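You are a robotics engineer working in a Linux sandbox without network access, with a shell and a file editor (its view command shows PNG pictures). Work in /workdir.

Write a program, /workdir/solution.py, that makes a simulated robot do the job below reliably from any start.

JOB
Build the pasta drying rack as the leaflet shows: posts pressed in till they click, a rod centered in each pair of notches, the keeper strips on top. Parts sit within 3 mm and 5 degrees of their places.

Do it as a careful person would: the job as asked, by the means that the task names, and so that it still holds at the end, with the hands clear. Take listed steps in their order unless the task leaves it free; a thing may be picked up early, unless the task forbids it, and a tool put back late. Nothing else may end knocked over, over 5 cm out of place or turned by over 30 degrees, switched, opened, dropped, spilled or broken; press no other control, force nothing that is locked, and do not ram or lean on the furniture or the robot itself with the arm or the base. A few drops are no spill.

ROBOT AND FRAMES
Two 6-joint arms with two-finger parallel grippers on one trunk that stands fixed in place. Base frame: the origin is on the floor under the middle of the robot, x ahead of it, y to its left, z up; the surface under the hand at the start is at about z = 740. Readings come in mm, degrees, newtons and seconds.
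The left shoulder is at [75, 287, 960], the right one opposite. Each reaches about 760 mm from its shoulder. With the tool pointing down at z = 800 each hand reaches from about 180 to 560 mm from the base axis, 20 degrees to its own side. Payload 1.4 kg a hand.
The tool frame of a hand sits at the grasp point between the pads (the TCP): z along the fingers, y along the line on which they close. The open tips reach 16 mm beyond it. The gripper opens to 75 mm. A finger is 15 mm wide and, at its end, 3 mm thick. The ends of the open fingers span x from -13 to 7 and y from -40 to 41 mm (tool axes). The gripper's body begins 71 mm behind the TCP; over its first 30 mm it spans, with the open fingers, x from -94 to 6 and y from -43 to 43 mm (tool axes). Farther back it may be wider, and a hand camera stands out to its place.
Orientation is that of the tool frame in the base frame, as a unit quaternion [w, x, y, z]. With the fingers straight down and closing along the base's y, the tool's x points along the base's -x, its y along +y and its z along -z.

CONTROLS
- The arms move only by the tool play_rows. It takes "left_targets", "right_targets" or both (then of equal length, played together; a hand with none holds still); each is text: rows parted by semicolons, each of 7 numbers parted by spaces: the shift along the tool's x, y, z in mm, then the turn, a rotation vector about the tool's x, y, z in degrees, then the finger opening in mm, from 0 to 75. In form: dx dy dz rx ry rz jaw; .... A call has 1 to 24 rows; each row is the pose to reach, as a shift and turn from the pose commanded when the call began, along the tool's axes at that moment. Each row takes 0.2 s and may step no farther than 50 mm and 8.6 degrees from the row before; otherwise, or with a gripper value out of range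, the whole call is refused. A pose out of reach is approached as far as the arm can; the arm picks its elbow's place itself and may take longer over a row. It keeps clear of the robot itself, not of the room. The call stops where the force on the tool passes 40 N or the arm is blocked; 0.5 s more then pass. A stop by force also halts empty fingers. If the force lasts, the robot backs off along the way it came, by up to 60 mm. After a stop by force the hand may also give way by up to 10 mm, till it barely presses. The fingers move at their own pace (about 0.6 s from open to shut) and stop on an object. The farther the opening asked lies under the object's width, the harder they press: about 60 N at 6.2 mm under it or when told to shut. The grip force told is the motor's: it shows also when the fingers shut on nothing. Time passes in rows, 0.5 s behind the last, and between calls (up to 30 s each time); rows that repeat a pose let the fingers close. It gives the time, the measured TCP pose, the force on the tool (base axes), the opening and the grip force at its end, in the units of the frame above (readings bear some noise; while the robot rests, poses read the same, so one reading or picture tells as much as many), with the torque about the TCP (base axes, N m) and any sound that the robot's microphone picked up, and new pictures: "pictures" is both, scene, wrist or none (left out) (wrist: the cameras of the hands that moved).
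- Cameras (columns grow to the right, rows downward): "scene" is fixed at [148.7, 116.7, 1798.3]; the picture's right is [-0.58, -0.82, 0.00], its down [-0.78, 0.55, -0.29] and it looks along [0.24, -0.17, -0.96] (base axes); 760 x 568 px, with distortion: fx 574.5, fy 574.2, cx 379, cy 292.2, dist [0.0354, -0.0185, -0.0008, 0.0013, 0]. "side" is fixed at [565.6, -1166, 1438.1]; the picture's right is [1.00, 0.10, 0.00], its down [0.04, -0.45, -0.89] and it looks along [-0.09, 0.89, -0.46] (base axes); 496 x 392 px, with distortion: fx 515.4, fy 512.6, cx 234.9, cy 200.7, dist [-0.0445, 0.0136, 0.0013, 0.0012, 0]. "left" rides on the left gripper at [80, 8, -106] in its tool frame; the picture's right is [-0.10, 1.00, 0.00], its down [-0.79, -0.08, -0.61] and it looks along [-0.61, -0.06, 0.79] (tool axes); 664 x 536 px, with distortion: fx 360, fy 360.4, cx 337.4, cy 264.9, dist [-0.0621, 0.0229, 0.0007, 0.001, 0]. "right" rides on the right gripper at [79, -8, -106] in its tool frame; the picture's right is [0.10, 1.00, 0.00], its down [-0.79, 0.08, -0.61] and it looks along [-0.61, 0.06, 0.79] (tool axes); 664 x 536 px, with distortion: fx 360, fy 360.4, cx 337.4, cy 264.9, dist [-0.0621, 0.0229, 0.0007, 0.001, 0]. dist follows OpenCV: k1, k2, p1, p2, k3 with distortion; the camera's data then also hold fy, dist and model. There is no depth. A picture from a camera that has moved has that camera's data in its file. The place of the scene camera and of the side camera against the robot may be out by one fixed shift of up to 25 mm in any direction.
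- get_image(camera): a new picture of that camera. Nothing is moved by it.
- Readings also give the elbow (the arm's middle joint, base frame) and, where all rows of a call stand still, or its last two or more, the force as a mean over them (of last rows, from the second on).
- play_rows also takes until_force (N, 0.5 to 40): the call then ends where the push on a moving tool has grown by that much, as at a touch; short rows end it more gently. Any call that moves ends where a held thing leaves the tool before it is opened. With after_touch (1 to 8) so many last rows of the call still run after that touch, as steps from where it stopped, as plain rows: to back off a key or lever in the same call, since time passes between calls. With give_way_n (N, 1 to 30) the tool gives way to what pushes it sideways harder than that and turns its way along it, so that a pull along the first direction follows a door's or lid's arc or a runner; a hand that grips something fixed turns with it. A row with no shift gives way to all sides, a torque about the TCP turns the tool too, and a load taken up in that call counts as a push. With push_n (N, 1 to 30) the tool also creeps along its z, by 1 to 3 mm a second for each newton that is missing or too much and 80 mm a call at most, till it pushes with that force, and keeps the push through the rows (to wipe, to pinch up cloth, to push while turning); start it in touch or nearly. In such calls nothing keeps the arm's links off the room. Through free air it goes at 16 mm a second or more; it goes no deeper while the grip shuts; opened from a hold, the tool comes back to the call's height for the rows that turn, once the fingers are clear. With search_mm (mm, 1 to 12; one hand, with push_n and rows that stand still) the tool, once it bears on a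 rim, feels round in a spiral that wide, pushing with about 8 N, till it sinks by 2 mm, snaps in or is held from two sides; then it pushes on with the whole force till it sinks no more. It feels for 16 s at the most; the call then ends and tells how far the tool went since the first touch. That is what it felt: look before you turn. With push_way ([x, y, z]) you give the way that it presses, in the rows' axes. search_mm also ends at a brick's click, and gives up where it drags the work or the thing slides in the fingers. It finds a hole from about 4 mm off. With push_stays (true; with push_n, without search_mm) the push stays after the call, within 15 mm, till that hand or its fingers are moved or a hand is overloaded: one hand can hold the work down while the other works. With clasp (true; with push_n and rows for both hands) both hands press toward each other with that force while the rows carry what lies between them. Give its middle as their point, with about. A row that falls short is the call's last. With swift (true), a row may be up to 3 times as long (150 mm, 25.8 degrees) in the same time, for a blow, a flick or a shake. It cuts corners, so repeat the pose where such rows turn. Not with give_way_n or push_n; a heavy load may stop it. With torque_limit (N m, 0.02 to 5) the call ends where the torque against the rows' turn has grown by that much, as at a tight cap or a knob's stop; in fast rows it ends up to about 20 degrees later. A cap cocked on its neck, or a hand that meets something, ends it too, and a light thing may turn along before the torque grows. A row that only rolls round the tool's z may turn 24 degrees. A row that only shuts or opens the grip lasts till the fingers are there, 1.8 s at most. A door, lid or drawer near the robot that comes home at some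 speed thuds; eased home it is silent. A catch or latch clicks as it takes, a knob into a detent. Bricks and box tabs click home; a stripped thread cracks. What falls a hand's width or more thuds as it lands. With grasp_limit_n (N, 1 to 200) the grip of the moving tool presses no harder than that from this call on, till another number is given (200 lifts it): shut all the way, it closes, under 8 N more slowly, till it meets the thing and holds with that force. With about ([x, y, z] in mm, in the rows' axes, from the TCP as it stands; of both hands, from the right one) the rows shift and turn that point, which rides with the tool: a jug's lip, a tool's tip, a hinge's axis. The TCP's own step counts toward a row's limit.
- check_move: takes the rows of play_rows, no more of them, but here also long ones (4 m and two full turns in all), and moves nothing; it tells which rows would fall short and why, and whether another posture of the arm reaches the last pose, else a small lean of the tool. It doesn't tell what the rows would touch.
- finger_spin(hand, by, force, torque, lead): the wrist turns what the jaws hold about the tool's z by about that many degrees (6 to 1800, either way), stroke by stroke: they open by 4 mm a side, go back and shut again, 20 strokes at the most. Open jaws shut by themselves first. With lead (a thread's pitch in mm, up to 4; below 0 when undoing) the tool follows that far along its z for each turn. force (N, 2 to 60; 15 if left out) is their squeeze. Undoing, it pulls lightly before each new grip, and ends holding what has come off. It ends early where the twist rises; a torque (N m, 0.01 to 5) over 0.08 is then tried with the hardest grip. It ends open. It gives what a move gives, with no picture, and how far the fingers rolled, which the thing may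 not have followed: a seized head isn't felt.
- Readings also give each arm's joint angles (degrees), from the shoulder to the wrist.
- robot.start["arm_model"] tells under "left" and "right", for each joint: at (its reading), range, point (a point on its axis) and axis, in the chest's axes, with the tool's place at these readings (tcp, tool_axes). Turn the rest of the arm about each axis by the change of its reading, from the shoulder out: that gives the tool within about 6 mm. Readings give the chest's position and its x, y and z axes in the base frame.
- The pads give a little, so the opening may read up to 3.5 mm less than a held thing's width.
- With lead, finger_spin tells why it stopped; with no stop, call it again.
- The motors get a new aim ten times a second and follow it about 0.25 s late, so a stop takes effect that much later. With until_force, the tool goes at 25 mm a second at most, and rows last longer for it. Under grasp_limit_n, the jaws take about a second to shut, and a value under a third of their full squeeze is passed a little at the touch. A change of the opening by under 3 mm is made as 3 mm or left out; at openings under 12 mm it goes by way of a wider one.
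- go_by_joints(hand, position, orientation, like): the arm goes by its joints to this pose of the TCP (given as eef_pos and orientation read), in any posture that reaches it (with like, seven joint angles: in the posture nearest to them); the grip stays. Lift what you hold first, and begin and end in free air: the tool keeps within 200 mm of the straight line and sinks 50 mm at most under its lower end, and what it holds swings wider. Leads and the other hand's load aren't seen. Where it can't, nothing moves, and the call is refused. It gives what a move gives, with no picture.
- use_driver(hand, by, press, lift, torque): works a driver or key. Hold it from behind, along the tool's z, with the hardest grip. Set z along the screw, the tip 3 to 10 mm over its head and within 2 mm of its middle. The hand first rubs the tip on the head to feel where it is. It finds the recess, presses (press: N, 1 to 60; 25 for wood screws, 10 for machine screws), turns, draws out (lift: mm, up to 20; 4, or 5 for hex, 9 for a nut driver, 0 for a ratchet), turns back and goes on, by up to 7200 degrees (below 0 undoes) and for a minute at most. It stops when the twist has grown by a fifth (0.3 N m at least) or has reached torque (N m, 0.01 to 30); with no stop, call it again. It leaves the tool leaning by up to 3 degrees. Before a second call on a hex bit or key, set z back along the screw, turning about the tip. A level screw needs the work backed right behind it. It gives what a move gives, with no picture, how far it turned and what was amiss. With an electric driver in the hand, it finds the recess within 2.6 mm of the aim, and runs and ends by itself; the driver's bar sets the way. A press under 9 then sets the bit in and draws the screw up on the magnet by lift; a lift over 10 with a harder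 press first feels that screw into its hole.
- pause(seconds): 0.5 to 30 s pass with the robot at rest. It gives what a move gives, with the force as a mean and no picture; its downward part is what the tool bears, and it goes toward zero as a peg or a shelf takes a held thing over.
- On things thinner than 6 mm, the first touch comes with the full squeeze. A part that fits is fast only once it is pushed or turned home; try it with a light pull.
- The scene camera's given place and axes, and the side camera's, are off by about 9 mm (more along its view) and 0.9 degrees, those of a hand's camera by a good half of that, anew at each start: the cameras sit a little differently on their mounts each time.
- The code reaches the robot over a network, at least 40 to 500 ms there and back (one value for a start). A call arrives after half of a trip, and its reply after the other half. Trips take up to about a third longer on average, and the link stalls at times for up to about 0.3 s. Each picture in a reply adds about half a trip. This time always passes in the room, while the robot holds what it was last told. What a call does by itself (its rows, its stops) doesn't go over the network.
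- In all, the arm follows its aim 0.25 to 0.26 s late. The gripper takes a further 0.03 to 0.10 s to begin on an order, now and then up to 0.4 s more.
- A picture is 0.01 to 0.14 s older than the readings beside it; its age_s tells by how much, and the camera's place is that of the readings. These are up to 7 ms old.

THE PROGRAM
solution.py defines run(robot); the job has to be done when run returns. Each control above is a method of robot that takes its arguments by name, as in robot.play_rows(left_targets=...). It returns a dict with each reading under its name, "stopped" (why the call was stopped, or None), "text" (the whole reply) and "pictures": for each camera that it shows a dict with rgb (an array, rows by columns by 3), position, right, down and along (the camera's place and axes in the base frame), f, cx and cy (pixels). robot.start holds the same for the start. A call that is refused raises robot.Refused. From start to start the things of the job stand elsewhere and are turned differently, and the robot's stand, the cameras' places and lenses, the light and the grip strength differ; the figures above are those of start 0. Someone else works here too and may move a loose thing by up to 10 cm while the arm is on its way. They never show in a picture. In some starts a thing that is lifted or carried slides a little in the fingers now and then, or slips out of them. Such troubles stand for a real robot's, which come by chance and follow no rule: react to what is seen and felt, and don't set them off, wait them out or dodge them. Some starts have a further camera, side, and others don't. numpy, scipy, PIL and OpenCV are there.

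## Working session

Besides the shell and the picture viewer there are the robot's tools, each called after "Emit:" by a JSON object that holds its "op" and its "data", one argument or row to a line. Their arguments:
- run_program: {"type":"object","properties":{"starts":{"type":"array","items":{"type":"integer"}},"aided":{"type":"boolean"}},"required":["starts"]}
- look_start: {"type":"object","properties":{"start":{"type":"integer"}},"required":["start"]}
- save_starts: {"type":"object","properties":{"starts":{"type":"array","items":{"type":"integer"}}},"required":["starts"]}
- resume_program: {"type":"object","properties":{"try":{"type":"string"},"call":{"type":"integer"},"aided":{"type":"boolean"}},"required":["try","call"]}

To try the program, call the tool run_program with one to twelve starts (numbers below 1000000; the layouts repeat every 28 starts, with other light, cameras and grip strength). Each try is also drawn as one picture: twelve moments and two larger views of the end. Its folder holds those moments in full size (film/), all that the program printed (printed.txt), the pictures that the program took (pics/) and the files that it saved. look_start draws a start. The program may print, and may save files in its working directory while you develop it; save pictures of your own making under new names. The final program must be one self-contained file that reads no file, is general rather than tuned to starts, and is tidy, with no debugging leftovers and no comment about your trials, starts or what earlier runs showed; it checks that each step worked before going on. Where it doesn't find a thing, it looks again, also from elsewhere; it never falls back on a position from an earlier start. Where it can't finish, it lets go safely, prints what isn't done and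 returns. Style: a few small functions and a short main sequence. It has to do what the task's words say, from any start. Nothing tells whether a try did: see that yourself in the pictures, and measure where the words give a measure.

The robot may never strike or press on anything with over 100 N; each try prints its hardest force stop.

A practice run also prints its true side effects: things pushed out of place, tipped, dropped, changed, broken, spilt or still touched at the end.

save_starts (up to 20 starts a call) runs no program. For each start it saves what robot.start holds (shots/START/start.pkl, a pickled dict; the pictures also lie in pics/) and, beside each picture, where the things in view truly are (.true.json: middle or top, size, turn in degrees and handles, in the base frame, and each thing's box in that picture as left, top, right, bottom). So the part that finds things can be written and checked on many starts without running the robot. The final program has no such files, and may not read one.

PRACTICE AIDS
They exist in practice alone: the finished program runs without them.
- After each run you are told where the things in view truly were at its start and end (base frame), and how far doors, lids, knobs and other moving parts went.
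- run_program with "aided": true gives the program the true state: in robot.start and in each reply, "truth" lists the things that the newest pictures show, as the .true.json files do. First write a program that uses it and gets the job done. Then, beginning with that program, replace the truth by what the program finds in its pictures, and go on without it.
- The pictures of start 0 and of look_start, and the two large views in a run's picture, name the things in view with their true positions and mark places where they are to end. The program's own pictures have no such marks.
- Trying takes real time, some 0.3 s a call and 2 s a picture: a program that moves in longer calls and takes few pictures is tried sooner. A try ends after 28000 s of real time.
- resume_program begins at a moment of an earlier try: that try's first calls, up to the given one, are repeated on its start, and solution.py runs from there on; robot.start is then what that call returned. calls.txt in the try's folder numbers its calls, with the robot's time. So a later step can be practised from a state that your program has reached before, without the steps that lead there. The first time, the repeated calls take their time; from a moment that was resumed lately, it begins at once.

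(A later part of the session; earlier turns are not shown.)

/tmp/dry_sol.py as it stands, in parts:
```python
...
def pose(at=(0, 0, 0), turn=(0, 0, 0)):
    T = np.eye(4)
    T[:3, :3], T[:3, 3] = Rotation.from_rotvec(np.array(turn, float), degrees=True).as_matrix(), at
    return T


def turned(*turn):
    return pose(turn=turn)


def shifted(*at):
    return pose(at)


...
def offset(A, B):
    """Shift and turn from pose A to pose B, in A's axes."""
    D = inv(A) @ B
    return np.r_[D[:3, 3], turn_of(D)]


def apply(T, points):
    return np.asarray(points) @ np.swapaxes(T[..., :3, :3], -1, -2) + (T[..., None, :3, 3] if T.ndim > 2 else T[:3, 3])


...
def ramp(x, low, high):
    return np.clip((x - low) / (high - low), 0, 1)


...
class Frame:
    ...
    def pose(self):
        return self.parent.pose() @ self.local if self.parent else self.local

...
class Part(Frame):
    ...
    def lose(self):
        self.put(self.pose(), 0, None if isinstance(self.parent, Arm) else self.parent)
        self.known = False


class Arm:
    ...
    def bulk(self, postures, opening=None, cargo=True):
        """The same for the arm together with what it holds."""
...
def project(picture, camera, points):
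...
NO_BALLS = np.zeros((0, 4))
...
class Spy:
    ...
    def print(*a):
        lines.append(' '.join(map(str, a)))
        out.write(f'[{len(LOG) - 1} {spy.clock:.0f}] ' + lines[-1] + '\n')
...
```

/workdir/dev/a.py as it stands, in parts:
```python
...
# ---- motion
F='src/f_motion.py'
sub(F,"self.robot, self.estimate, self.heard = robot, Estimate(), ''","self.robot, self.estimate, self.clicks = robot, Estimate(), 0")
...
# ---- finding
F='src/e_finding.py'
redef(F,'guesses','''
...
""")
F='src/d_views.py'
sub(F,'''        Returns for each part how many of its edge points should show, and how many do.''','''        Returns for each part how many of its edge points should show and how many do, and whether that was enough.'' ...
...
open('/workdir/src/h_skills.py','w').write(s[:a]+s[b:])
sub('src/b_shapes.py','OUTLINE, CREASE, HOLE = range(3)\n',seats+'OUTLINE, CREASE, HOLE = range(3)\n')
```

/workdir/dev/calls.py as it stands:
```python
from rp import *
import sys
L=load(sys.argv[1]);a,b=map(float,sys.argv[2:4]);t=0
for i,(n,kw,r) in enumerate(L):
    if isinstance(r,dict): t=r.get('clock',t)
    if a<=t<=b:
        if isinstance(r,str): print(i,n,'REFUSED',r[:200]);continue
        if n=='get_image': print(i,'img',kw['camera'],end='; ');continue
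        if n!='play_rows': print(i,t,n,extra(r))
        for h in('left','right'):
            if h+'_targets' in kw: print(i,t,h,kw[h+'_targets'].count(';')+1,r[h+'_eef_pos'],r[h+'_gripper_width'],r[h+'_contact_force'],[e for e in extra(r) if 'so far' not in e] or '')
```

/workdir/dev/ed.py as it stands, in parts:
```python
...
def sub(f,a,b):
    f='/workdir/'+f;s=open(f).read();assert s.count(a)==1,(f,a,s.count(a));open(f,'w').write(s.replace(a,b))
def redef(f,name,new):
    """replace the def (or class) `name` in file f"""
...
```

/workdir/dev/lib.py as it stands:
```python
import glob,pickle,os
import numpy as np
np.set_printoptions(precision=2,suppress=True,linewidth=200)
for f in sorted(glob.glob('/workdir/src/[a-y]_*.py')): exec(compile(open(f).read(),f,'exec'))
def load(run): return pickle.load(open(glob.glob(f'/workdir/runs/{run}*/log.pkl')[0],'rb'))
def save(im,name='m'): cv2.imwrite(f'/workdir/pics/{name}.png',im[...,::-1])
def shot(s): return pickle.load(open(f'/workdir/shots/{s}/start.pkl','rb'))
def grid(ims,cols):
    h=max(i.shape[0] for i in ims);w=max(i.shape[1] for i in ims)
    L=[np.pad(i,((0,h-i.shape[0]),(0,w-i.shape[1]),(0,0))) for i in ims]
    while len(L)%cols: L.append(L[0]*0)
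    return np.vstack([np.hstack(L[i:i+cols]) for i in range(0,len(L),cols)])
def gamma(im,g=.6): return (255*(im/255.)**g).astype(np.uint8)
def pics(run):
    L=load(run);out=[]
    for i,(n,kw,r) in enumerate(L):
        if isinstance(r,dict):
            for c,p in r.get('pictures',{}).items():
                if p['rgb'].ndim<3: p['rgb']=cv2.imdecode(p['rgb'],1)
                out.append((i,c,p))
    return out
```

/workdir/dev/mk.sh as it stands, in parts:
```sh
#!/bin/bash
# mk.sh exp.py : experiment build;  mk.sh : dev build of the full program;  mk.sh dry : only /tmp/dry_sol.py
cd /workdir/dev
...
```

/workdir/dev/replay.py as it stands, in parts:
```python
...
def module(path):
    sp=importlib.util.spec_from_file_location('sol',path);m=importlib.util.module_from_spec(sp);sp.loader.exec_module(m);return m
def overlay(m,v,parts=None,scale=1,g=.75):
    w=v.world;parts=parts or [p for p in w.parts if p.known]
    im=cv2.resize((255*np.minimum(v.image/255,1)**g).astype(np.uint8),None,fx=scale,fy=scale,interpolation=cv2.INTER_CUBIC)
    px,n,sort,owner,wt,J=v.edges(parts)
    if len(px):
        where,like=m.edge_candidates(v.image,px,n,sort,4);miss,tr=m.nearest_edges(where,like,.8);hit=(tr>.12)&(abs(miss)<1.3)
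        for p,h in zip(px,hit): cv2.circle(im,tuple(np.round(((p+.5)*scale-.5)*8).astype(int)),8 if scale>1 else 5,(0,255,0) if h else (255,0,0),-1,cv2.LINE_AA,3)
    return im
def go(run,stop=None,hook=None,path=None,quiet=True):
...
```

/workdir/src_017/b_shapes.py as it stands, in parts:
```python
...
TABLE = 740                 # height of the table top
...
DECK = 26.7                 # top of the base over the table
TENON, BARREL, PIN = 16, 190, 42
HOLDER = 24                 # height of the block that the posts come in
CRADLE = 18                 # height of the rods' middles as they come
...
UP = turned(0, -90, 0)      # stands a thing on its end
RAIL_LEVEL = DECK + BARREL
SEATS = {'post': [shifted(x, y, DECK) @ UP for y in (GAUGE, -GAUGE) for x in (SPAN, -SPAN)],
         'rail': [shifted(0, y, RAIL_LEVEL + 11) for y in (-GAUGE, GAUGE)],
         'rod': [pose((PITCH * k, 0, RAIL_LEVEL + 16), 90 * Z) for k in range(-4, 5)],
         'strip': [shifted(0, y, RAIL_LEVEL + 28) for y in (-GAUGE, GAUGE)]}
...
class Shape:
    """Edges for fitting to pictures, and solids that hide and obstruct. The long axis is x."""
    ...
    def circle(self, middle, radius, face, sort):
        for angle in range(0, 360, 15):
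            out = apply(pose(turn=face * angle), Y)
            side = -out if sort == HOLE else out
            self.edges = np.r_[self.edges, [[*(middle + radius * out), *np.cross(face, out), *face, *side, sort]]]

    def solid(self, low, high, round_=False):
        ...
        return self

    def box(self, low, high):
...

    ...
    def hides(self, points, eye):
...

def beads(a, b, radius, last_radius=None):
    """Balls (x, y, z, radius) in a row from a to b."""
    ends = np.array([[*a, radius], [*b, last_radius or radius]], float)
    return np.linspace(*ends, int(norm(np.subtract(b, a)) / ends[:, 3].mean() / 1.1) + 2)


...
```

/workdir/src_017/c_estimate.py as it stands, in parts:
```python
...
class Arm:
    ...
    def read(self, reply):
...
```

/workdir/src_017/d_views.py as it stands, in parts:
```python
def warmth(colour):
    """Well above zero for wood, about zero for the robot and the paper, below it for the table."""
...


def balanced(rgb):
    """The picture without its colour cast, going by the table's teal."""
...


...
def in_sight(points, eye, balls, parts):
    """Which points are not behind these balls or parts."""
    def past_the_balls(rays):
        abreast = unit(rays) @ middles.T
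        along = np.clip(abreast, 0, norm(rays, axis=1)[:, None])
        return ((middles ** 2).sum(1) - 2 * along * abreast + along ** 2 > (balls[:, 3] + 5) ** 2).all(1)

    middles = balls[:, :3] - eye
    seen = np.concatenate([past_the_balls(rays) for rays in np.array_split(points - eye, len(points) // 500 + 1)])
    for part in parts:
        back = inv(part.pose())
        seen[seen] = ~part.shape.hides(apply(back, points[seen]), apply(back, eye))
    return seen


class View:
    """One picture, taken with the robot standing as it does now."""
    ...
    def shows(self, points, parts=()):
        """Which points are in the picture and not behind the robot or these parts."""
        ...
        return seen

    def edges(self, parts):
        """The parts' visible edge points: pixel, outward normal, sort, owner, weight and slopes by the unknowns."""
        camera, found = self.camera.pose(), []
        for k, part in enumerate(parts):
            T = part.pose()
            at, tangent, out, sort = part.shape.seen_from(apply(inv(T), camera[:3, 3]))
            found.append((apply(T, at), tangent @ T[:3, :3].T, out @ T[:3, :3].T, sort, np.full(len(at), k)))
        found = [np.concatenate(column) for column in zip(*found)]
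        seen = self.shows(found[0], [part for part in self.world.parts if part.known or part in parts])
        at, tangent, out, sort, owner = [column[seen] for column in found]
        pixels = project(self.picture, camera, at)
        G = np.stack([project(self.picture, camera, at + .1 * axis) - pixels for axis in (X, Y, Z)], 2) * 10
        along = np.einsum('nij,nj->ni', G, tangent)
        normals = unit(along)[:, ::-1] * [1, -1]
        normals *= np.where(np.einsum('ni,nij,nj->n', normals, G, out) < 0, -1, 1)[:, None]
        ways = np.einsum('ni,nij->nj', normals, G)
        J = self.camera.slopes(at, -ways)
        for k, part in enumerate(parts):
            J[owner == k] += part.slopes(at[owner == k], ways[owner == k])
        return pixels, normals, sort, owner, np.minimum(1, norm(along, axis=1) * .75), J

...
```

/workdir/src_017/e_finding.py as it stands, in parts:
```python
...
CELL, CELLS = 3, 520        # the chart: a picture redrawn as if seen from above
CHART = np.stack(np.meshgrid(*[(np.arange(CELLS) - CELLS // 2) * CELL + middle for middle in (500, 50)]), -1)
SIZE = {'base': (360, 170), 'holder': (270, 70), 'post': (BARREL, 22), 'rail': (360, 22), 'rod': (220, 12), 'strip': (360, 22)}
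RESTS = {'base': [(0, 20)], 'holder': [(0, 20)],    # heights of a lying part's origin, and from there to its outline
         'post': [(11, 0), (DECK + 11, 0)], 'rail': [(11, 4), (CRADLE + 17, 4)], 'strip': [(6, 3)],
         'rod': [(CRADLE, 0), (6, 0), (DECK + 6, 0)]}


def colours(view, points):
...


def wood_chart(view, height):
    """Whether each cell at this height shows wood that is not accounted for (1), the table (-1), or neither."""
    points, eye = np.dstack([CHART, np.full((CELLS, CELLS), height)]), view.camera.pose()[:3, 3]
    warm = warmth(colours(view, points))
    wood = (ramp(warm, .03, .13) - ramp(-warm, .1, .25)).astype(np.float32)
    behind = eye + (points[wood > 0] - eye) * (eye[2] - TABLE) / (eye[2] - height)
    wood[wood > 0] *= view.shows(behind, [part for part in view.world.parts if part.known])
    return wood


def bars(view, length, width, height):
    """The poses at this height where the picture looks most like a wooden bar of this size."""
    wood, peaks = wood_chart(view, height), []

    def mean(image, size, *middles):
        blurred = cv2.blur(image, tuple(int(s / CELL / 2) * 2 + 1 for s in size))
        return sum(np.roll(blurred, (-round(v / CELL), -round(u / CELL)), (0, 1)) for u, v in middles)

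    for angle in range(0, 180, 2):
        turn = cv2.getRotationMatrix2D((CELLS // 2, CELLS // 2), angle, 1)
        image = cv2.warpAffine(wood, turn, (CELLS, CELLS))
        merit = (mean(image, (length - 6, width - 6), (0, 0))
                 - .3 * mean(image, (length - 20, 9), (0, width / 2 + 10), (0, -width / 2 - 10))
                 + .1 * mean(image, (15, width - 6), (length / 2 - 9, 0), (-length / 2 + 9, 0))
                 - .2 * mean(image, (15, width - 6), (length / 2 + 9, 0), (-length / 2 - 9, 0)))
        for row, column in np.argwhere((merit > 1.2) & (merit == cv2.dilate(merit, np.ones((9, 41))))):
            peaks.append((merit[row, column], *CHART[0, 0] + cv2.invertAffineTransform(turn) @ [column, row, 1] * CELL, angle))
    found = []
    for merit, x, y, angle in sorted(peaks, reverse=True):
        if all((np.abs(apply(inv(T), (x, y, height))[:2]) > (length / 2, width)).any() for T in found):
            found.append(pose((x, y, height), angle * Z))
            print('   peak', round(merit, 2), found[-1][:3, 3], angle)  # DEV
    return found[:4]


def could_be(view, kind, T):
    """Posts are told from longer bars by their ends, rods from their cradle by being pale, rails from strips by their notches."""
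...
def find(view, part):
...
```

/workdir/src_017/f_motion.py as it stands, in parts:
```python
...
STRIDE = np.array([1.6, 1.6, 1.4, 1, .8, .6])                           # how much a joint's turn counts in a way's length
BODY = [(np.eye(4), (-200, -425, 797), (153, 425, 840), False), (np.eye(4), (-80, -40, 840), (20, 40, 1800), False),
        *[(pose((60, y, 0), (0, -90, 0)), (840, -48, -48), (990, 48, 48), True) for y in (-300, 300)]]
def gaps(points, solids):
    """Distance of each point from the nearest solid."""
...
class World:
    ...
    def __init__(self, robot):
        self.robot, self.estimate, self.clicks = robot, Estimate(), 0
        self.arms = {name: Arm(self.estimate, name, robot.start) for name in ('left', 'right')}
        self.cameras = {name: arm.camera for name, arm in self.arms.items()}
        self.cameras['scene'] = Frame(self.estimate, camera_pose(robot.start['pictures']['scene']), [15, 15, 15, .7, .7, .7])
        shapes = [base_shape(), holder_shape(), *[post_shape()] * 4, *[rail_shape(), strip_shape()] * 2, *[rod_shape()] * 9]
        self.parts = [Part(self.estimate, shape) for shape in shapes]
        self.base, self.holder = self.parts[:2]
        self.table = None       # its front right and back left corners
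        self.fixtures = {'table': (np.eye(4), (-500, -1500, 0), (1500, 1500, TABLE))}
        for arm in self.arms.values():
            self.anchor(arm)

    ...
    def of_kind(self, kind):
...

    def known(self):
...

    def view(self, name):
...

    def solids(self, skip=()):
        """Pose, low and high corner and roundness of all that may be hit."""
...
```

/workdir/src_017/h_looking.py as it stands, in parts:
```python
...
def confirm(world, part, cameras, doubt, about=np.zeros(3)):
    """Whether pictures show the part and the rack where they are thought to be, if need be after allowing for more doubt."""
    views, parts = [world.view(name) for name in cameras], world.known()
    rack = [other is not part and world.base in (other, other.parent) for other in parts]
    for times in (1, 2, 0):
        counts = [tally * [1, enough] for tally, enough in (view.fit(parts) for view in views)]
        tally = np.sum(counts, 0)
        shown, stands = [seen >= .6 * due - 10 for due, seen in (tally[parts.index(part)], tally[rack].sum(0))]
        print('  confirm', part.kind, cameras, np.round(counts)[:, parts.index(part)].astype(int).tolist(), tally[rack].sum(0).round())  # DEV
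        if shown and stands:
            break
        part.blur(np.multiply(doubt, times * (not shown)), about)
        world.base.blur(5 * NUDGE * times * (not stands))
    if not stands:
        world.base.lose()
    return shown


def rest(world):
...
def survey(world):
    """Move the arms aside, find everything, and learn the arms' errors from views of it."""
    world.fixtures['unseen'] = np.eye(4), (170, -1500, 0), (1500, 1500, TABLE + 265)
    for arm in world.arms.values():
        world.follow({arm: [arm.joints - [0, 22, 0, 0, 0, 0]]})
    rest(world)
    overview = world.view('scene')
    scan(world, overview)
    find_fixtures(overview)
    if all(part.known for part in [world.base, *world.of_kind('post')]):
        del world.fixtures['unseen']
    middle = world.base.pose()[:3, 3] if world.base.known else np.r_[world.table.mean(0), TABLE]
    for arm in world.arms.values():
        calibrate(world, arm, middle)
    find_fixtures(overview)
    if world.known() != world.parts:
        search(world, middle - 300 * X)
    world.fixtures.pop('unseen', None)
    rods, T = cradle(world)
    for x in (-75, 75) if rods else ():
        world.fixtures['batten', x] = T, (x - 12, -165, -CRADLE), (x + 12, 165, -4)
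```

View /workdir/pics/m41.png

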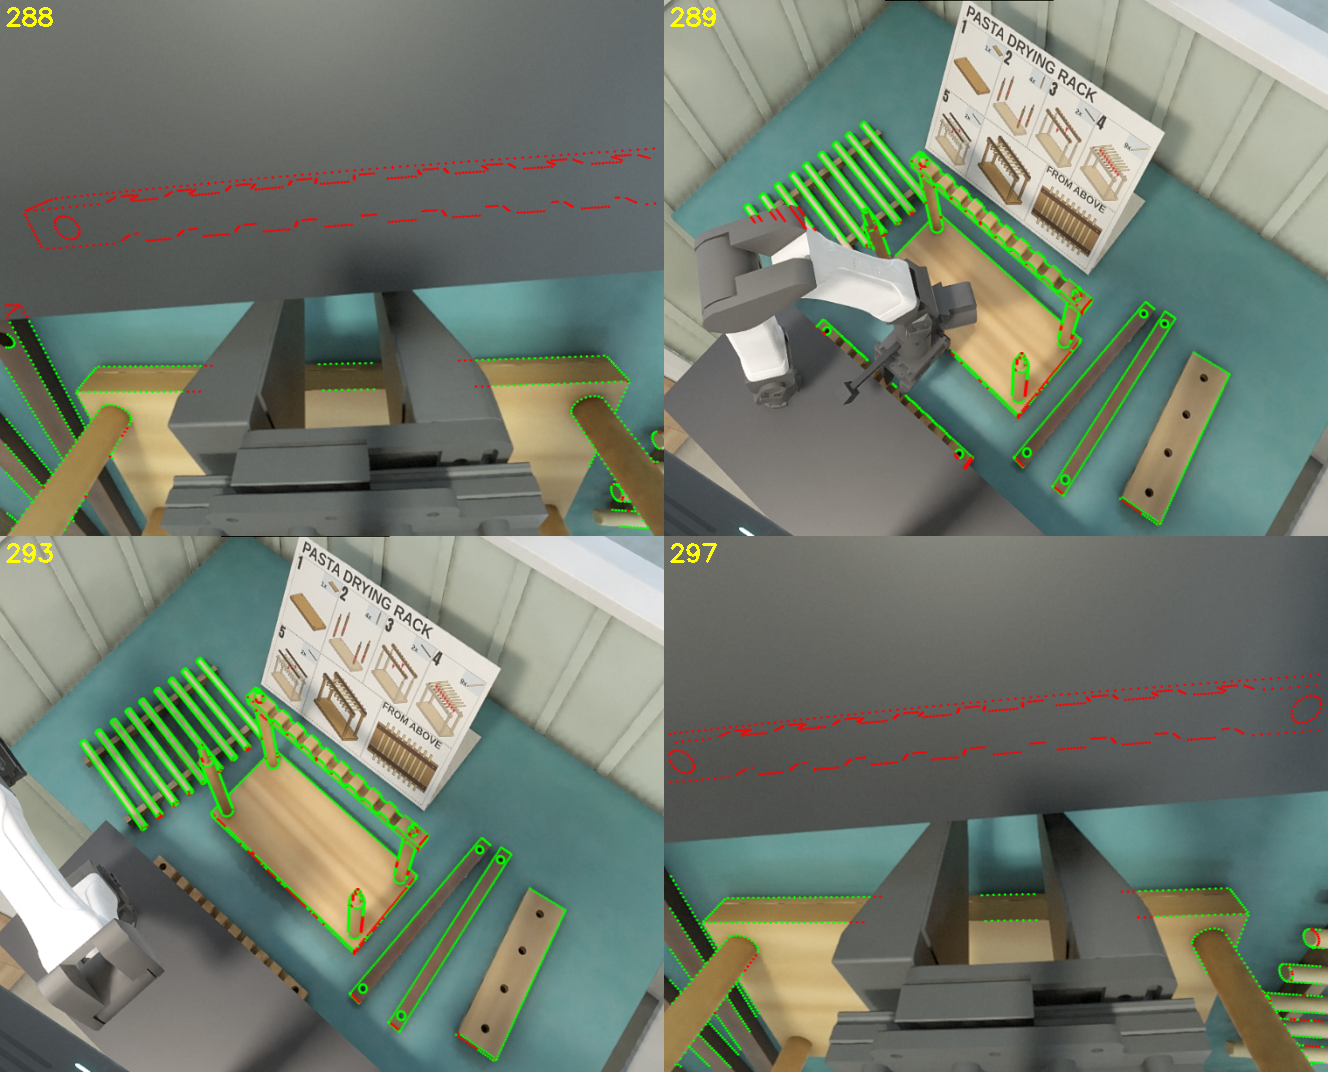

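View /workdir/pics/m.png

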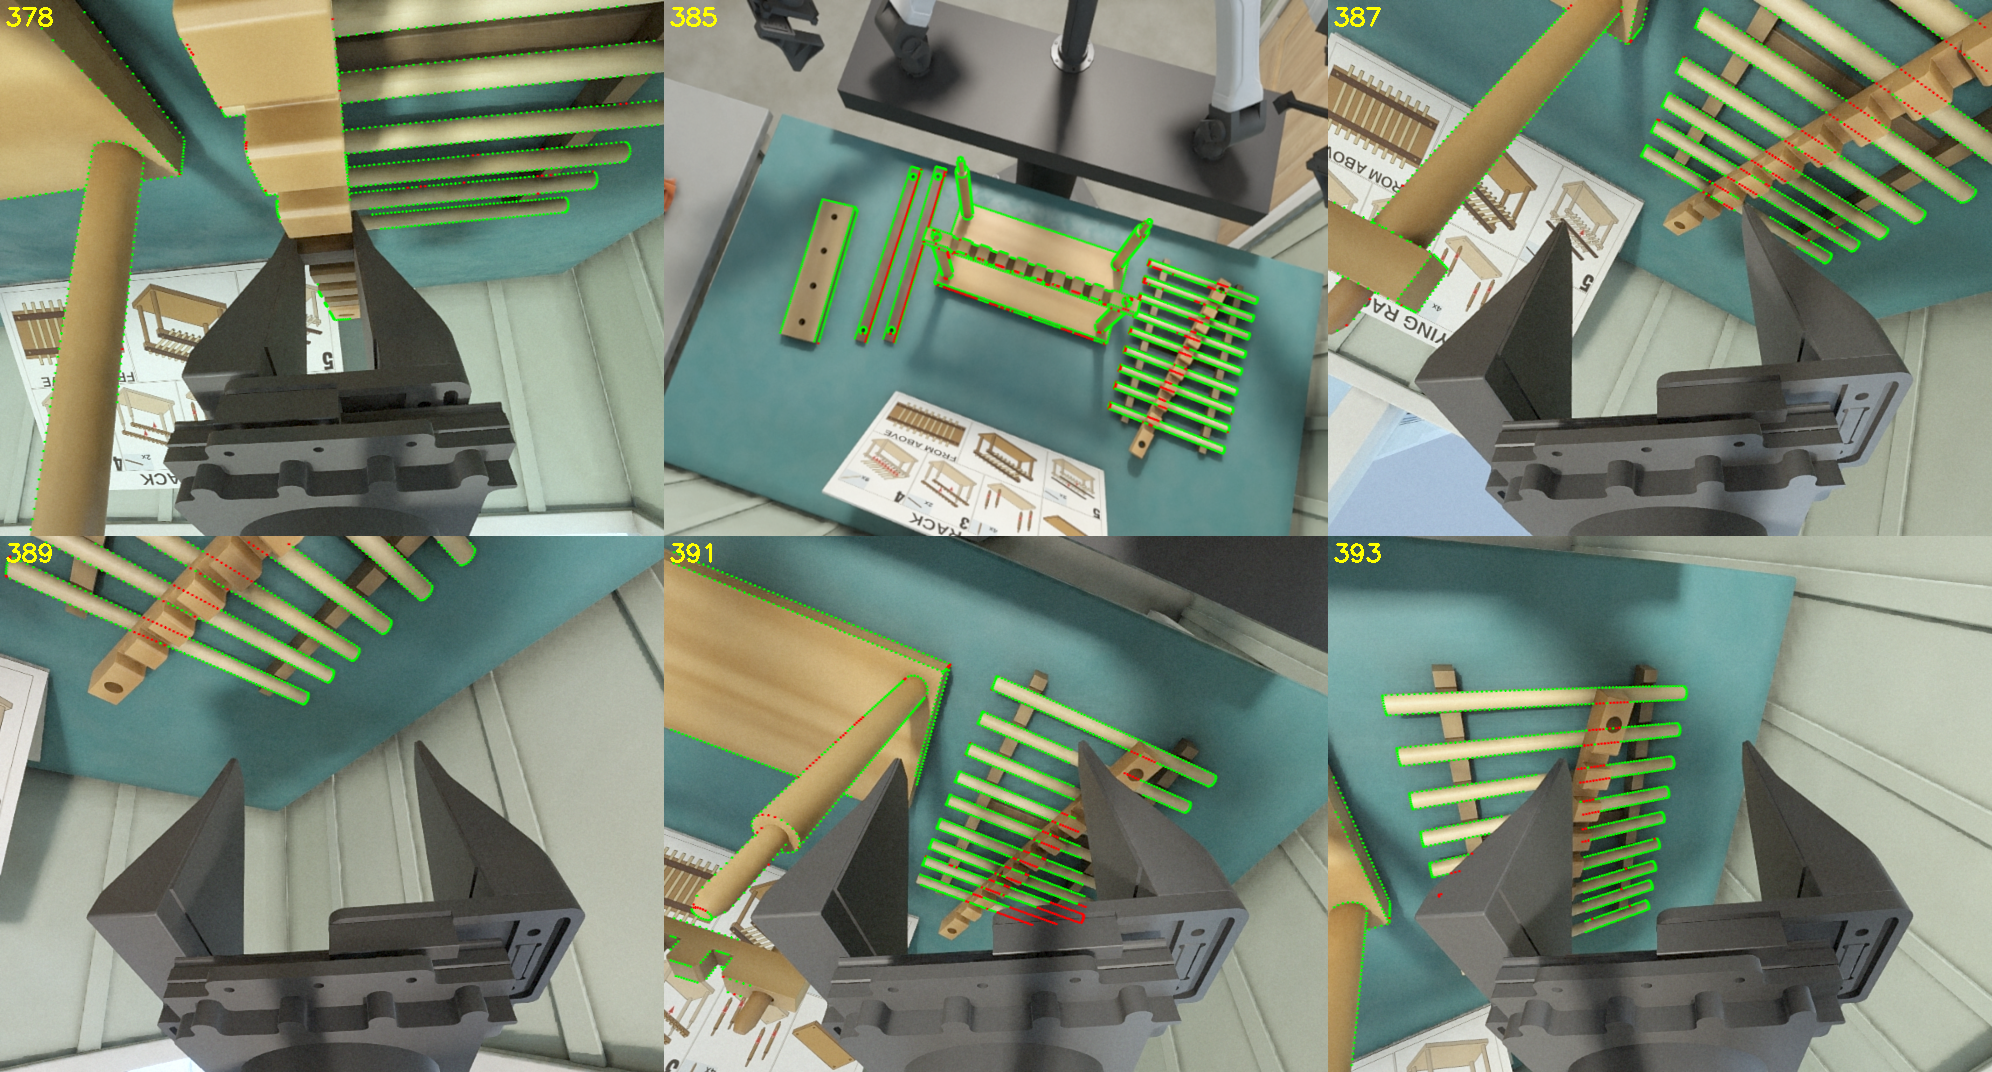

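```bash
cd /workdir/dev; export PYTHONPATH=$PYTHONPATH:/workdir/dev OMP_NUM_THREADS=1 OPENBLAS_NUM_THREADS=1; python calls.py 017_start43 678 692; echo; cat moved.py; cat rp.py
```

```text
375 679.1 left 3 [425.8, 291.1, 799.4] 35.8 [0.3, -0.8, -3.0] 
376 680.2 left 1 [425.9, 291.0, 799.5] 21.4 [-0.1, 0.1, 0.1] 
377 682.4 left 7 [425.3, 290.5, 842.3] 21.4 [0.1, -0.3, -4.1] 
378 img left; 379 img scene; 380 686.9 left 24 [480.0, 344.1, 890.6] 0.0 [0.0, 0.7, 0.1] ['stopped in row 7 (left hand): the held thing left the tool; the commanded pose is now the measured one']
381 687.8 go_by_joints []
382 691.8 right 16 [205.5, -446.8, 1062.1] 74.9 [1.1, 0.6, 2.7] 

"""loose things that moved with no hand near (aided logs)"""
from lib import *
import sys
for d in sorted(glob.glob('/workdir/runs/%s*'%sys.argv[1])):
    try: L=load(d.split('/')[-1])
    except Exception: continue
    seen={};first={};o=[];near={}
    for i,(n,kw,r) in enumerate(L):
        if not isinstance(r,dict) or 'truth' not in r: continue
        for t in r['truth']:
            k=t['name'].split()[-1];c=np.array(t['centre'])
            if c[2]>765 and k!='post' or k=='post' and c[2]>873: continue
            if not any(norm(c-x)<4 for x in seen.setdefault(k,[])):
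                seen[k].append(c)
                if i>8: o.append((i,k,c.astype(int).tolist()))
    print(d.split('/')[-1],{k:len(v) for k,v in seen.items()},[x for x in o if x[1] in('strip','rod') or x[0]<120][:7])
from lib import *
def qread(r,h):
    g=1 if h=='left' else -1
    return (np.delete(r[h+'_joint angles'],2)-[0,0,90,0,90,0])*[-g,1,1,1,g,-g]
def extra(r): return [l for l in r['text'].split('\n') if not l.startswith(('left_','right_','chest','clock')) and 'allow a turn' not in l]
def commands(L):
    cmd={}
    for i,(n,kw,r) in enumerate(L):
        if n=='go_by_joints':
            T=shifted(*kw['position']);T[:3,:3]=Rotation.from_quat(np.roll(kw['orientation'],-1)).as_matrix();cmd[kw['hand']]=T
        if n=='play_rows':
            for h in('left','right'):
                if h+'_targets' in kw:
                    R=np.array([x.split() for x in kw[h+'_targets'].split(';')],float);P=np.array([cmd[h]@pose(x[:3],x[3:6]) for x in R]);cmd[h]=P[-1]
                    yield i,h,joint_angles(shifted(-60,-300*(1 if h=='left' else -1),-960)@P),P,r
```

```bash
cd /workdir/dev; export PYTHONPATH=$PYTHONPATH:/workdir/dev; cat > slides.py <<'EOF'
import sys,glob,re,numpy as np
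for d in sorted(glob.glob('/workdir/runs/%s*'%sys.argv[1])):
    try: L=open(d+'/dev.txt').read().split('\n')
    except: continue
    last=None;out=[];kind=''
    for l in L:
        s=l.split('] ',1)[-1]
        if s.startswith(('fill ','aside ')): last=None;kind=s.split()[1];n=0
        if s.startswith('  in hand'):
            v=np.array([float(x) for x in re.findall(r'-?\d+\.?\d*',s)])
            if last is not None:
                dp=np.linalg.norm(v[:3]-last[:3]);da=np.degrees(np.linalg.norm(v[3:6]-last[3:6]))
                if dp>2.5 or da>2.5: out.append(f'{kind}@{l.split()[0][1:]}#{n}:{dp:.0f}mm/{da:.0f}')
            last=v;n+=1
    print(d.split('/')[-1],*out)
EOF
python slides.py 01[3-7]
```

```text
014_start28 post@45#1:5mm/1 post@88#2:0mm/3 rail@168#1:3mm/1
014_start29 rail@339#1:5mm/1
014_start30
014_start31 post@260#1:1mm/3
014_start32 post@95#2:5mm/3 post@103#3:4mm/3 post@114#4:5mm/4 post@120#5:3mm/1
014_start33
014_start34 post@80#1:4mm/0
014_start37 post@330#1:5mm/0 rod@647#1:3mm/0
014_start7 post@143#1:3mm/0 post@379#8:4mm/1 post@388#9:4mm/1
014_start8 rail@390#1:3mm/2 rod@578#1:3mm/0
015_start38
015_start39 post@80#1:3mm/1 post@92#2:0mm/4 post@102#3:0mm/4 post@110#4:0mm/3
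015_start41
015_start42 post@100#1:6mm/1 post@124#4:8mm/1 post@140#6:4mm/0 post@144#7:7mm/0 post@154#8:11mm/0 post@158#9:9mm/0 post@166#10:10mm/0 post@191#13:3mm/1 post@199#14:5mm/1 post@258#1:5mm/2 post@266#2:3mm/1 post@329#8:4mm/4 post@340#9:4mm/1 post@388#1:5mm/1 post@401#2:3mm/1 post@421#4:3mm/1 post@432#5:4mm/1 post@440#6:3mm/0 post@449#7:4mm/1 post@528#2:4mm/1 post@548#4:9mm/1 post@590#9:3mm/1 post@653#2:5mm/1 post@665#3:3mm/2 post@673#4:3mm/2 post@697#6:12mm/2 post@834#8:3mm/1
015_start44 post@74#1:3mm/0 post@257#1:4mm/0
015_start45
015_start46
015_start47 post@49#1:3mm/1
015_start49 post@80#1:3mm/1
015_start50
015_start52 post@69#3:3mm/3
015_start53 post@76#1:14mm/4 post@89#2:1mm/4 post@97#3:4mm/1 post@101#4:3mm/1 post@134#7:1mm/3 post@160#9:3mm/3 post@182#11:3mm/2 post@206#1:7mm/4 post@218#2:6mm/1 post@240#4:3mm/1 post@442#6:3mm/0
016_start46
017_start29 post@56#2:2mm/4 post@90#1:0mm/3 rail@186#1:3mm/2
017_start30 rod@652#1:3mm/0
017_start38 post@272#2:1mm/3
017_start41 post@191#1:3mm/1
017_start42 post@295#2:0mm/5
017_start43 post@54#2:0mm/4
017_start45 post@47#1:5mm/0
017_start46
017_start47 post@49#1:6mm/0 post@57#2:4mm/1 rod@673#1:5mm/1
017_start50 post@85#1:3mm/0 rod@655#1:4mm/0
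017_start52 post@47#1:3mm/0
017_start53 rail@174#1:4mm/1 strip@745#1:1mm/3
```

```bash
cd /workdir/dev; export PYTHONPATH=$PYTHONPATH:/workdir/dev OMP_NUM_THREADS=1 OPENBLAS_NUM_THREADS=1; cat > /tmp/e.py <<'EOF'
from ed import *
# the plate hides things
sub('src/b_shapes.py','''def beads(a, b''','''PLATE = Shape('plate').solid((-200, -425, 797), (153, 425, 840))     # the arms stand on it


def beads(a, b''')
sub('src/f_motion.py','''BODY = [(np.eye(4), (-200, -425, 797), (153, 425, 840), False),''','''BODY = [(np.eye(4), *np.split(PLATE.solids[0], (3, 6))),''')
sub('src/d_views.py','''    """Which points are not behind these balls or parts."""''','''    """Which points are not behind the robot's plate, these balls or these parts."""''')
sub('src/d_views.py','''len(points) // 500 + 1)])
''','''len(points) // 500 + 1)])
    seen &= ~PLATE.hides(points - 3 * X, eye - 3 * X)
''')
# the backdrop
sub('src/d_views.py','''    def edges(self, parts):''','''    def remember(self):
        """Note how things look from above, where the robot does not hide them."""
        camera, hidden = self.camera.pose(), np.zeros_like(self.open)
        for arm in self.world.arms.values():
            (middles,), radii = arm.bulk(arm.joints[None])
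            sizes = (radii + 15) * self.picture['f'] / apply(inv(camera), middles)[:, 2]
            for column, row, size in np.c_[project(self.picture, camera, middles), sizes].astype(int).tolist():
                cv2.circle(hidden, (column, row), size, 1, -1)
        self.world.backdrop[hidden == 0] = self.image[hidden == 0]

    def changes(self):
        """Where things look other than they did (1), soft shadows aside."""
        change = cv2.GaussianBlur(np.log((self.image + 10) / (self.world.backdrop + 10)), (0, 0), .8)
        shade = cv2.medianBlur(np.clip(128 + 64 * change.mean(2), 0, 255).astype(np.uint8), 41) / 64 - 2
        return ramp(norm(change - shade[..., None], axis=2), .08, .2).astype(np.float32)

    def edges(self, parts):''')
sub('src/f_motion.py','''        self.table = None  ''','''        self.backdrop = balanced(robot.start['pictures']['scene']['rgb'])
        self.table = None  ''')
sub('src/h_looking.py','''    if not stands:
        world.base.lose()
    return shown''','''    if not stands:
        world.base.lose()
    elif shown and 'scene' in cameras:
        views[cameras.index('scene')].remember()
    return shown''')
sub('src/h_looking.py','''    overview = world.view('scene')
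''','''    overview = world.view('scene')
    overview.remember()
''')
sub('src/e_finding.py','''RESTS = {'base': [(0, 20)], 'holder': [(0, 20)],    # heights of a lying part's origin, and from there to its outline
         'post': [(11, 0), (DECK + 11, 0)], 'rail': [(11, 4), (CRADLE + 17, 4)], 'strip': [(6, 3)],
         'rod': [(CRADLE, 0), (6, 0), (DECK + 6, 0)]}
''','''# The height of a lying part's origin as it comes, and from there to its outline.
RESTS = {'base': (0, 20), 'holder': (0, 20), 'post': (11, 0), 'rail': (11, 4), 'strip': (6, 3), 'rod': (CRADLE, 0)}
''')
redef('src/e_finding.py','colours','''def colours(view, points, image=None):
    pixels = project(view.picture, view.camera.pose(), points.reshape(-1, 3)).reshape(-1, points.shape[-2], 2)
    image = view.image if image is None else image[..., None]
    return cv2.remap(image * view.open[..., None], pixels.astype(np.float32), None, cv2.INTER_LINEAR)
''')
redef('src/e_finding.py','wood_chart','''def wood_chart(view, height, fresh):
    """Whether each cell at this height shows wood that is not accounted for (1), the table (-1), or neither.

    With fresh, what counts is whether it has newly come there.
    """
    points, eye = np.dstack([CHART, np.full((CELLS, CELLS), height)]), view.camera.pose()[:3, 3]
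    warm = warmth(colours(view, points))
    wood = ramp(warm, .03, .13) - ramp(-warm, .1, .25)
    if fresh:
        wood = np.minimum(2 * colours(view, points, view.changes()) - 1, 2 * wood + 1)
    behind = eye + (points[wood > 0] - eye) * (eye[2] - TABLE) / (eye[2] - height)
    wood[wood > 0] *= view.shows(behind, [] if fresh else view.world.known())
    return wood.astype(np.float32)
''')
sub('src/e_finding.py','''def bars(view, length, width, height):''','''def bars(view, length, width, height, fresh=False):''')
sub('src/e_finding.py','''wood_chart(view, height), []''','''wood_chart(view, height, fresh), []''')
redef('src/e_finding.py','guesses','''def settled(view, kind, T):
    """Where a bar that is seen at T comes to lie: the lowest pose along the line of sight, on top of all that is known."""
    (length, width), eye = SIZE[kind], view.camera.pose()[:3, 3]
    belly = np.c_[np.linspace(-length / 2, length / 2, 60), np.zeros(60), np.full(60, -11 if kind in ('post', 'rail') else -6)]
    moves = np.outer(np.arange(70, -35, -1), (eye - T[:3, 3]) / (eye - T[:3, 3])[2])
    poses = np.array([[shifted(*move) @ T @ turned(0, pitch, 0) for move in moves] for pitch in sorted(range(-16, 17), key=abs)])
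    depths = np.logical_and.accumulate(gaps(apply(poses, belly), view.world.solids()).min(2) > 0, 1).sum(1)
    return poses[depths.argmax(), depths.max()] if 0 < depths.max() < len(moves) else None


def lying(view, part):
    """Poses of the middle of a part that lies somewhere, with their doubt. One that has gone astray may lie on anything."""
    world, kind, (middle, above) = view.world, part.kind, RESTS[part.kind]
    if part.pose()[2, 3] == 0 or kind in ('base', 'holder'):
        found = bars(view, *SIZE[kind], TABLE + middle + above)
        yield from ((shifted(0, 0, -above) @ T, [40, 40, .3, .1, .1, 5]) for T in found if could_be(view, kind, T))
        return
    eye, twins = view.camera.pose()[:3, 3], [twin for twin in world.of_kind(kind) if twin.known]
    for height, fresh in [(20, True), (RAIL_LEVEL + 28, True)] * (view.camera.parent is None) + [(20, False)]:
        for T in bars(view, *SIZE[kind], TABLE + height, fresh):
            behind = 1.5 * apply(T, np.outer(np.arange(-90, 91, 5), X)) - .5 * eye
            if in_sight(behind, eye, NO_BALLS, twins).mean() > .4 and (fresh or could_be(view, kind, T)):
                yield from ((T, [40, 40, 3, 2, 1.5, 5]) for T in [settled(view, kind, T)] if T is not None)


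def guesses(view, part):
    """Groups of poses that the part may have, with their doubt and parent, the likeliest first."""
    world, last = view.world, part.pose()
    unmoved = [([last], [3, 3, 3, 0, 1, 1] if part.kind in ('post', 'rod') else [3, 3, .5, .3, .2, 1], part.parent)] * int(last[2, 3] > 0)
    if unmoved and (part.parent or part.kind == 'base'):
        yield unmoved.pop()
    if part.kind == 'post':
        sockets = [(world.holder, shifted(x, 0, HOLDER) @ UP) for x in (-105, -35, 35, 105)]
        for parent, socket in sockets + [(world.base, seat) for seat in SEATS['post']]:
            T = parent.pose() @ socket
            if parent.known and not any(p.known and norm(offset(T, p.pose())[:3]) < 20 for p in world.of_kind('post')):
                yield [T], [.3 if parent is world.holder else 2, .5, .5, 0, .7, .7], parent
    for T, doubt in lying(view, part):
        T = T @ turned(0, 0, 180 * (T[:3, 0] @ last[:3, 0] < 0))
        yield [T @ turned(0, 0, way) @ shifted(-BARREL / 2, 0, 0) for way in (0, 180)] if part.kind == 'post' else [T], doubt, None
    yield from unmoved
''')
EOF
python /tmp/e.py; ./mk.sh dry
cat > lost.py <<'EOF'
"""lost.py RUN call : the present finder on the state of a logged try at that scene picture"""
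from lib import *
import replay,sys,time
run,stop=sys.argv[1],int(sys.argv[2]);new=replay.module('/tmp/dry_sol.py');box={}
def hook(m,v,i,t):
    w=v.world
    if v.camera.parent is None:
        if not hasattr(w,'backdrop'): w.backdrop=v.image.copy();box['own']=1
        if box.get('own') and w.known()==w.parts and i<stop: new.View.remember(v)
        box.setdefault('v',{})[i]=v
    if i>=stop and v.camera.parent is None: raise replay.End
m,w,r=replay.go(run,stop+2,hook)
v=box['v'][max(box['v'])];v.__class__=new.View
print('call',r.i,'missing',[p.kind for p in w.parts if not p.known])
ch=v.changes();t=time.time()
for p in w.parts:
    if not p.known: print(new.find(v,p),p.kind,p.pose()[:3,3],p.pose()[:3,0],round(time.time()-t,1))
print([(t['name'],t['centre'],t.get('turn')) for t in r.L[r.i][2].get('truth',[]) if t['name'].split()[-1] in sys.argv[3:]])
save(np.hstack([replay.overlay(new,v),np.dstack([ch*255]*3).astype(np.uint8)]))
EOF
python lost.py 017_start43 385 rail
```

```text
call 385 missing ['rail']
   peak 1.34 [440.81 363.15 760.  ] 168
   peak 1.3 [391.55 296.94 760.  ] 178
   fit rail 143 0.93
True rail [440.46 365.11 774.48] [-0.96  0.27  0.01] 0.9
[('notched rail', [449.0, 355.0, 775.0], None), ('notched rail', [419.0, 34.0, 968.0], None)]
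```

View /workdir/pics/m.png

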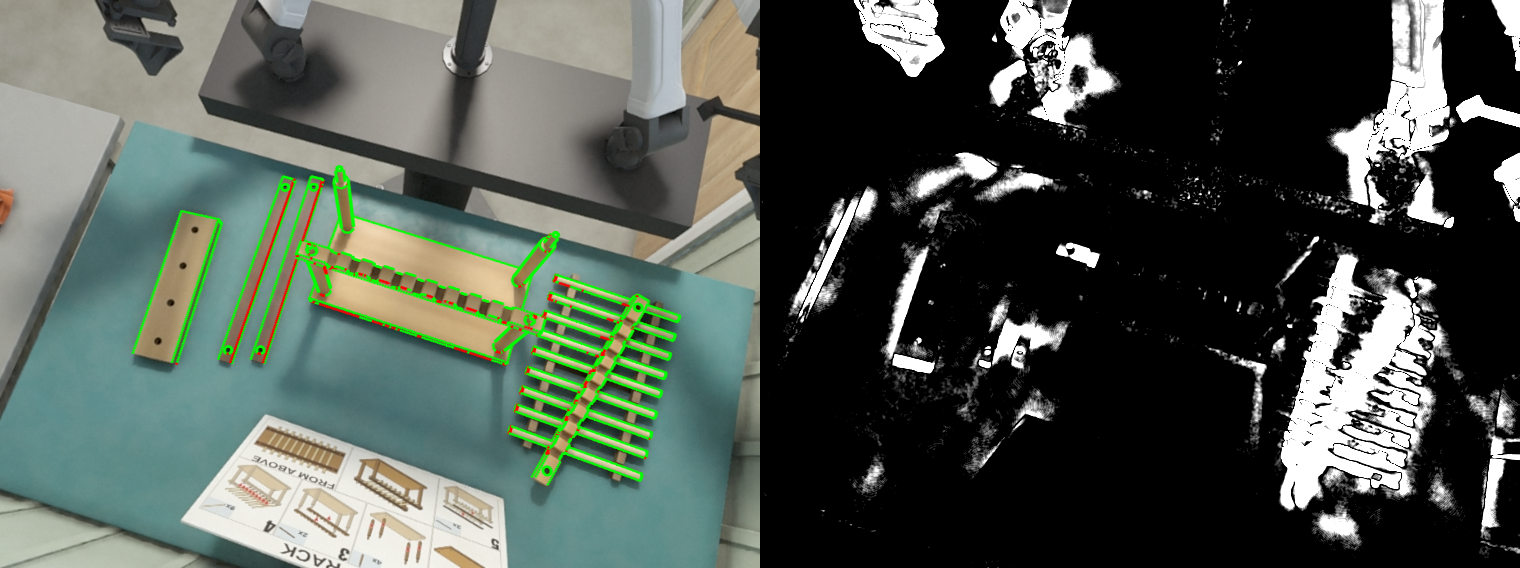

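```bash
cd /workdir/dev; export PYTHONPATH=$PYTHONPATH:/workdir/dev OMP_NUM_THREADS=1 OPENBLAS_NUM_THREADS=1; cat > /tmp/e.py <<'EOF'
from ed import *
redef('src/d_views.py','remember','')
redef('src/d_views.py','changes','''    def changes(self):
        """Where things look other than in each of the earlier pictures from above (1), soft shadows aside."""
        least = np.inf
        for rgb in self.world.overviews:
            change = cv2.GaussianBlur(np.log((self.picture['rgb'] + 10.) / (rgb + 10.)), (0, 0), .8)
            shade = cv2.medianBlur(np.clip(128 + 64 * change.mean(2), 0, 255).astype(np.uint8), 41) / 64 - 2
            least = np.minimum(least, norm(change - shade[..., None], axis=2))
        return ramp(least, .05, .13).astype(np.float32)
''')
sub('src/d_views.py','''


    def changes''','''

    def changes''')
sub('src/f_motion.py','''        self.backdrop = balanced(robot.start['pictures']['scene']['rgb'])
''','''        self.overviews = []     # pictures from above with everything in its place: the first, and the last few
''')
sub('src/h_looking.py','''        views[cameras.index('scene')].remember()
''','''        world.overviews[1:] = world.overviews[1:][-15:] + [views[cameras.index('scene')].picture['rgb']]
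''')
sub('src/h_looking.py','''    overview.remember()
''','''    world.overviews.append(overview.picture['rgb'])
''')
sub('dev/lost.py','''        if not hasattr(w,'backdrop'): w.backdrop=v.image.copy();box['own']=1
        if box.get('own') and w.known()==w.parts and i<stop: new.View.remember(v)
''','''        if not hasattr(w,'overviews'): w.overviews=[v.picture['rgb']];box['own']=1
        if box.get('own') and w.known()==w.parts and i<stop and v.picture['rgb'] is not w.overviews[-1]: w.overviews[1:]=w.overviews[1:][-15:]+[v.picture['rgb']]
''')
EOF
python /tmp/e.py; ./mk.sh dry; python lost.py 017_start43 385 rail; cat aid.py; cat x2.py | head -30
```

```text
call 385 missing ['rail']
   peak 1.42 [440.81 363.15 760.  ] 168
   fit rail 143 0.93
True rail [440.46 365.11 774.48] [-0.96  0.27  0.01] 1.4
[('notched rail', [449.0, 355.0, 775.0], None), ('notched rail', [419.0, 34.0, 968.0], None)]


def aim(at, az=0, tilt=0, roll=0, side=0):
    return pose(at, (0, 0, az)) @ turned(0, 180 - tilt, 0) @ turned(side, 0, 0) @ turned(0, 0, roll)


UP = turned(0, -90, 0)


def from_truth(world, truth):
    seen = set()
    todo = {k: world.of_kind(k) for k in ('base', 'rail', 'strip', 'rod', 'post')}
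    posts = []
    for t in truth:
        k = t['name'].split()[-1]; c = np.array(t['centre'])
        if (k, tuple(c)) in seen or k not in todo: continue
        seen.add((k, tuple(c)))
        if k == 'post': posts.append((c, t['yaw'])); continue
        p = todo[k].pop(0); p.known = True
        z = dict(base=740, rail=751, strip=746, rod=758)[k]
        p.put(pose((c[0], c[1], z), (0, 0, t['yaw'])), [.5, .5, .5 * (k == 'rod'), 0, 0, .4])
    posts.sort(key=lambda p: p[0][0]); a, b = posts[0][0], posts[1][0]
    for i, p in enumerate(todo['post']):
        c = a + i * (b - a); p.known = True
        p.put(pose((c[0], c[1], 748 + TENON)) @ UP, [1, 1 + i, 1 + i, 0, .5, .5])


def viewpoints_old(world, arm, target, n=300, dist=(220, 380)):
    """random clear postures whose camera has the target in the open part of its picture"""
    out = []
    for _ in range(n):
        R = aim((0, 0, 0), RANDOM.uniform(-70, 70), RANDOM.uniform(-15, 70), RANDOM.uniform(-100, 100), RANDOM.uniform(-35, 35))
        d = apply(R, unit(np.array([-.3, 0, .95])))
        R[:3, 3] = target - d * RANDOM.uniform(*dist) - apply(R, arm.camera.local[:3, 3])
        out.append(R)
    q = arm.posture(np.array(out)); q = q[leeway(q) > 6]
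    return q[world.clearance(arm, q) > 35]


def show(world, name, tag=''):
    v = world.view(name); parts = [p for p in world.parts if p.known]
    t = v.fit(parts); s = t.sum(0)
    print('look', len(LOG) - 1, name, tag, '%d/%d' % (s[1], s[0]), '|u| %.1f' % norm(v.last[2]) if hasattr(v, 'last') else '')
    return v


def begin(robot, n=5):
    w = World(robot); from_truth(w, robot.start['truth'])
    if w.base.pose()[1, 0] < 0: w.base.put(w.base.pose() @ turned(0, 0, 180), [.5, .5, 0, 0, 0, .4])
    L, R = w.arms['left'], w.arms['right']
    for a in (L, R): w.anchor(a)
    for a in (L, R):
        w.glide(a, shifted(0, 0, max(0, 1040 - a.pose()[2, 3])) @ a.pose() @ turned(0, -8, 0), 150)
        home(w, a)
    w.look('scene', 'side')
    for a in (L, R):
        for k in range(n):
            q = viewpoints(a, w.base.pose()[:3, 3] + [-60, 60 * a.side, 20], (220, 380))[:60]
            w.travel(a, q[w.clearance(a, q) > 35][0]); w.look(a.name)
        home(w, a)
    return w, L, R


def home(w, a): w.travel(a, a.posture(aim((330, 450 * a.side, 1070), 20 * a.side, 35)))
def sounds(): return [l for l in LOG[-1][2]['text'].split('\n') if l and not l.startswith(('left_', 'right_', 'chest', 'clock')) and 'allow a turn' not in l]
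def run(robot):
    w=World(robot)
    w.fixtures['unseen'] = np.eye(4), (170, -1500, 0), (1500, 1500, TABLE + 265)
    arm=w.arms['right']
    w.follow({arm: [arm.joints - [0, 22, 0, 0, 0, 0]]})
    watch(w,arm,np.array([(480,-50,770.)]),distances=(350,400))
    def grey(): return cv2.cvtColor(robot.get_image(camera='right')['pictures']['right']['rgb'],cv2.COLOR_RGB2GRAY)[20:220,130:530].astype(np.float32)
    def cmd(q,n=2): w.send({arm:[arm.root@link_poses(q)[6]]*n})
    H=cv2.createHanningWindow((400,200),cv2.CV_32F)
    for j,f in ((0,.24),(1,.7),(2,.5),(4,.4)):
        e=np.eye(6)[j]
        for s in (1,-1):
            cmd(arm.q+2*s*e);g=grey();q=arm.q
            print('joint',j,s,'lead',arm.lead)
            for k in (0,-.6,0,.6):
                cmd(q+k*f*s*e);print('   ',k,'dq',arm.q-q,'px',np.round(cv2.phaseCorrelate(g.copy(),grey(),H)[0],2))
    for n in (1,1,1,1,2,2,2,2,6,6,6,6,12,12):
        q=arm.q;cmd(q,n);print('hold',n,arm.q-q)
    print('end')
```

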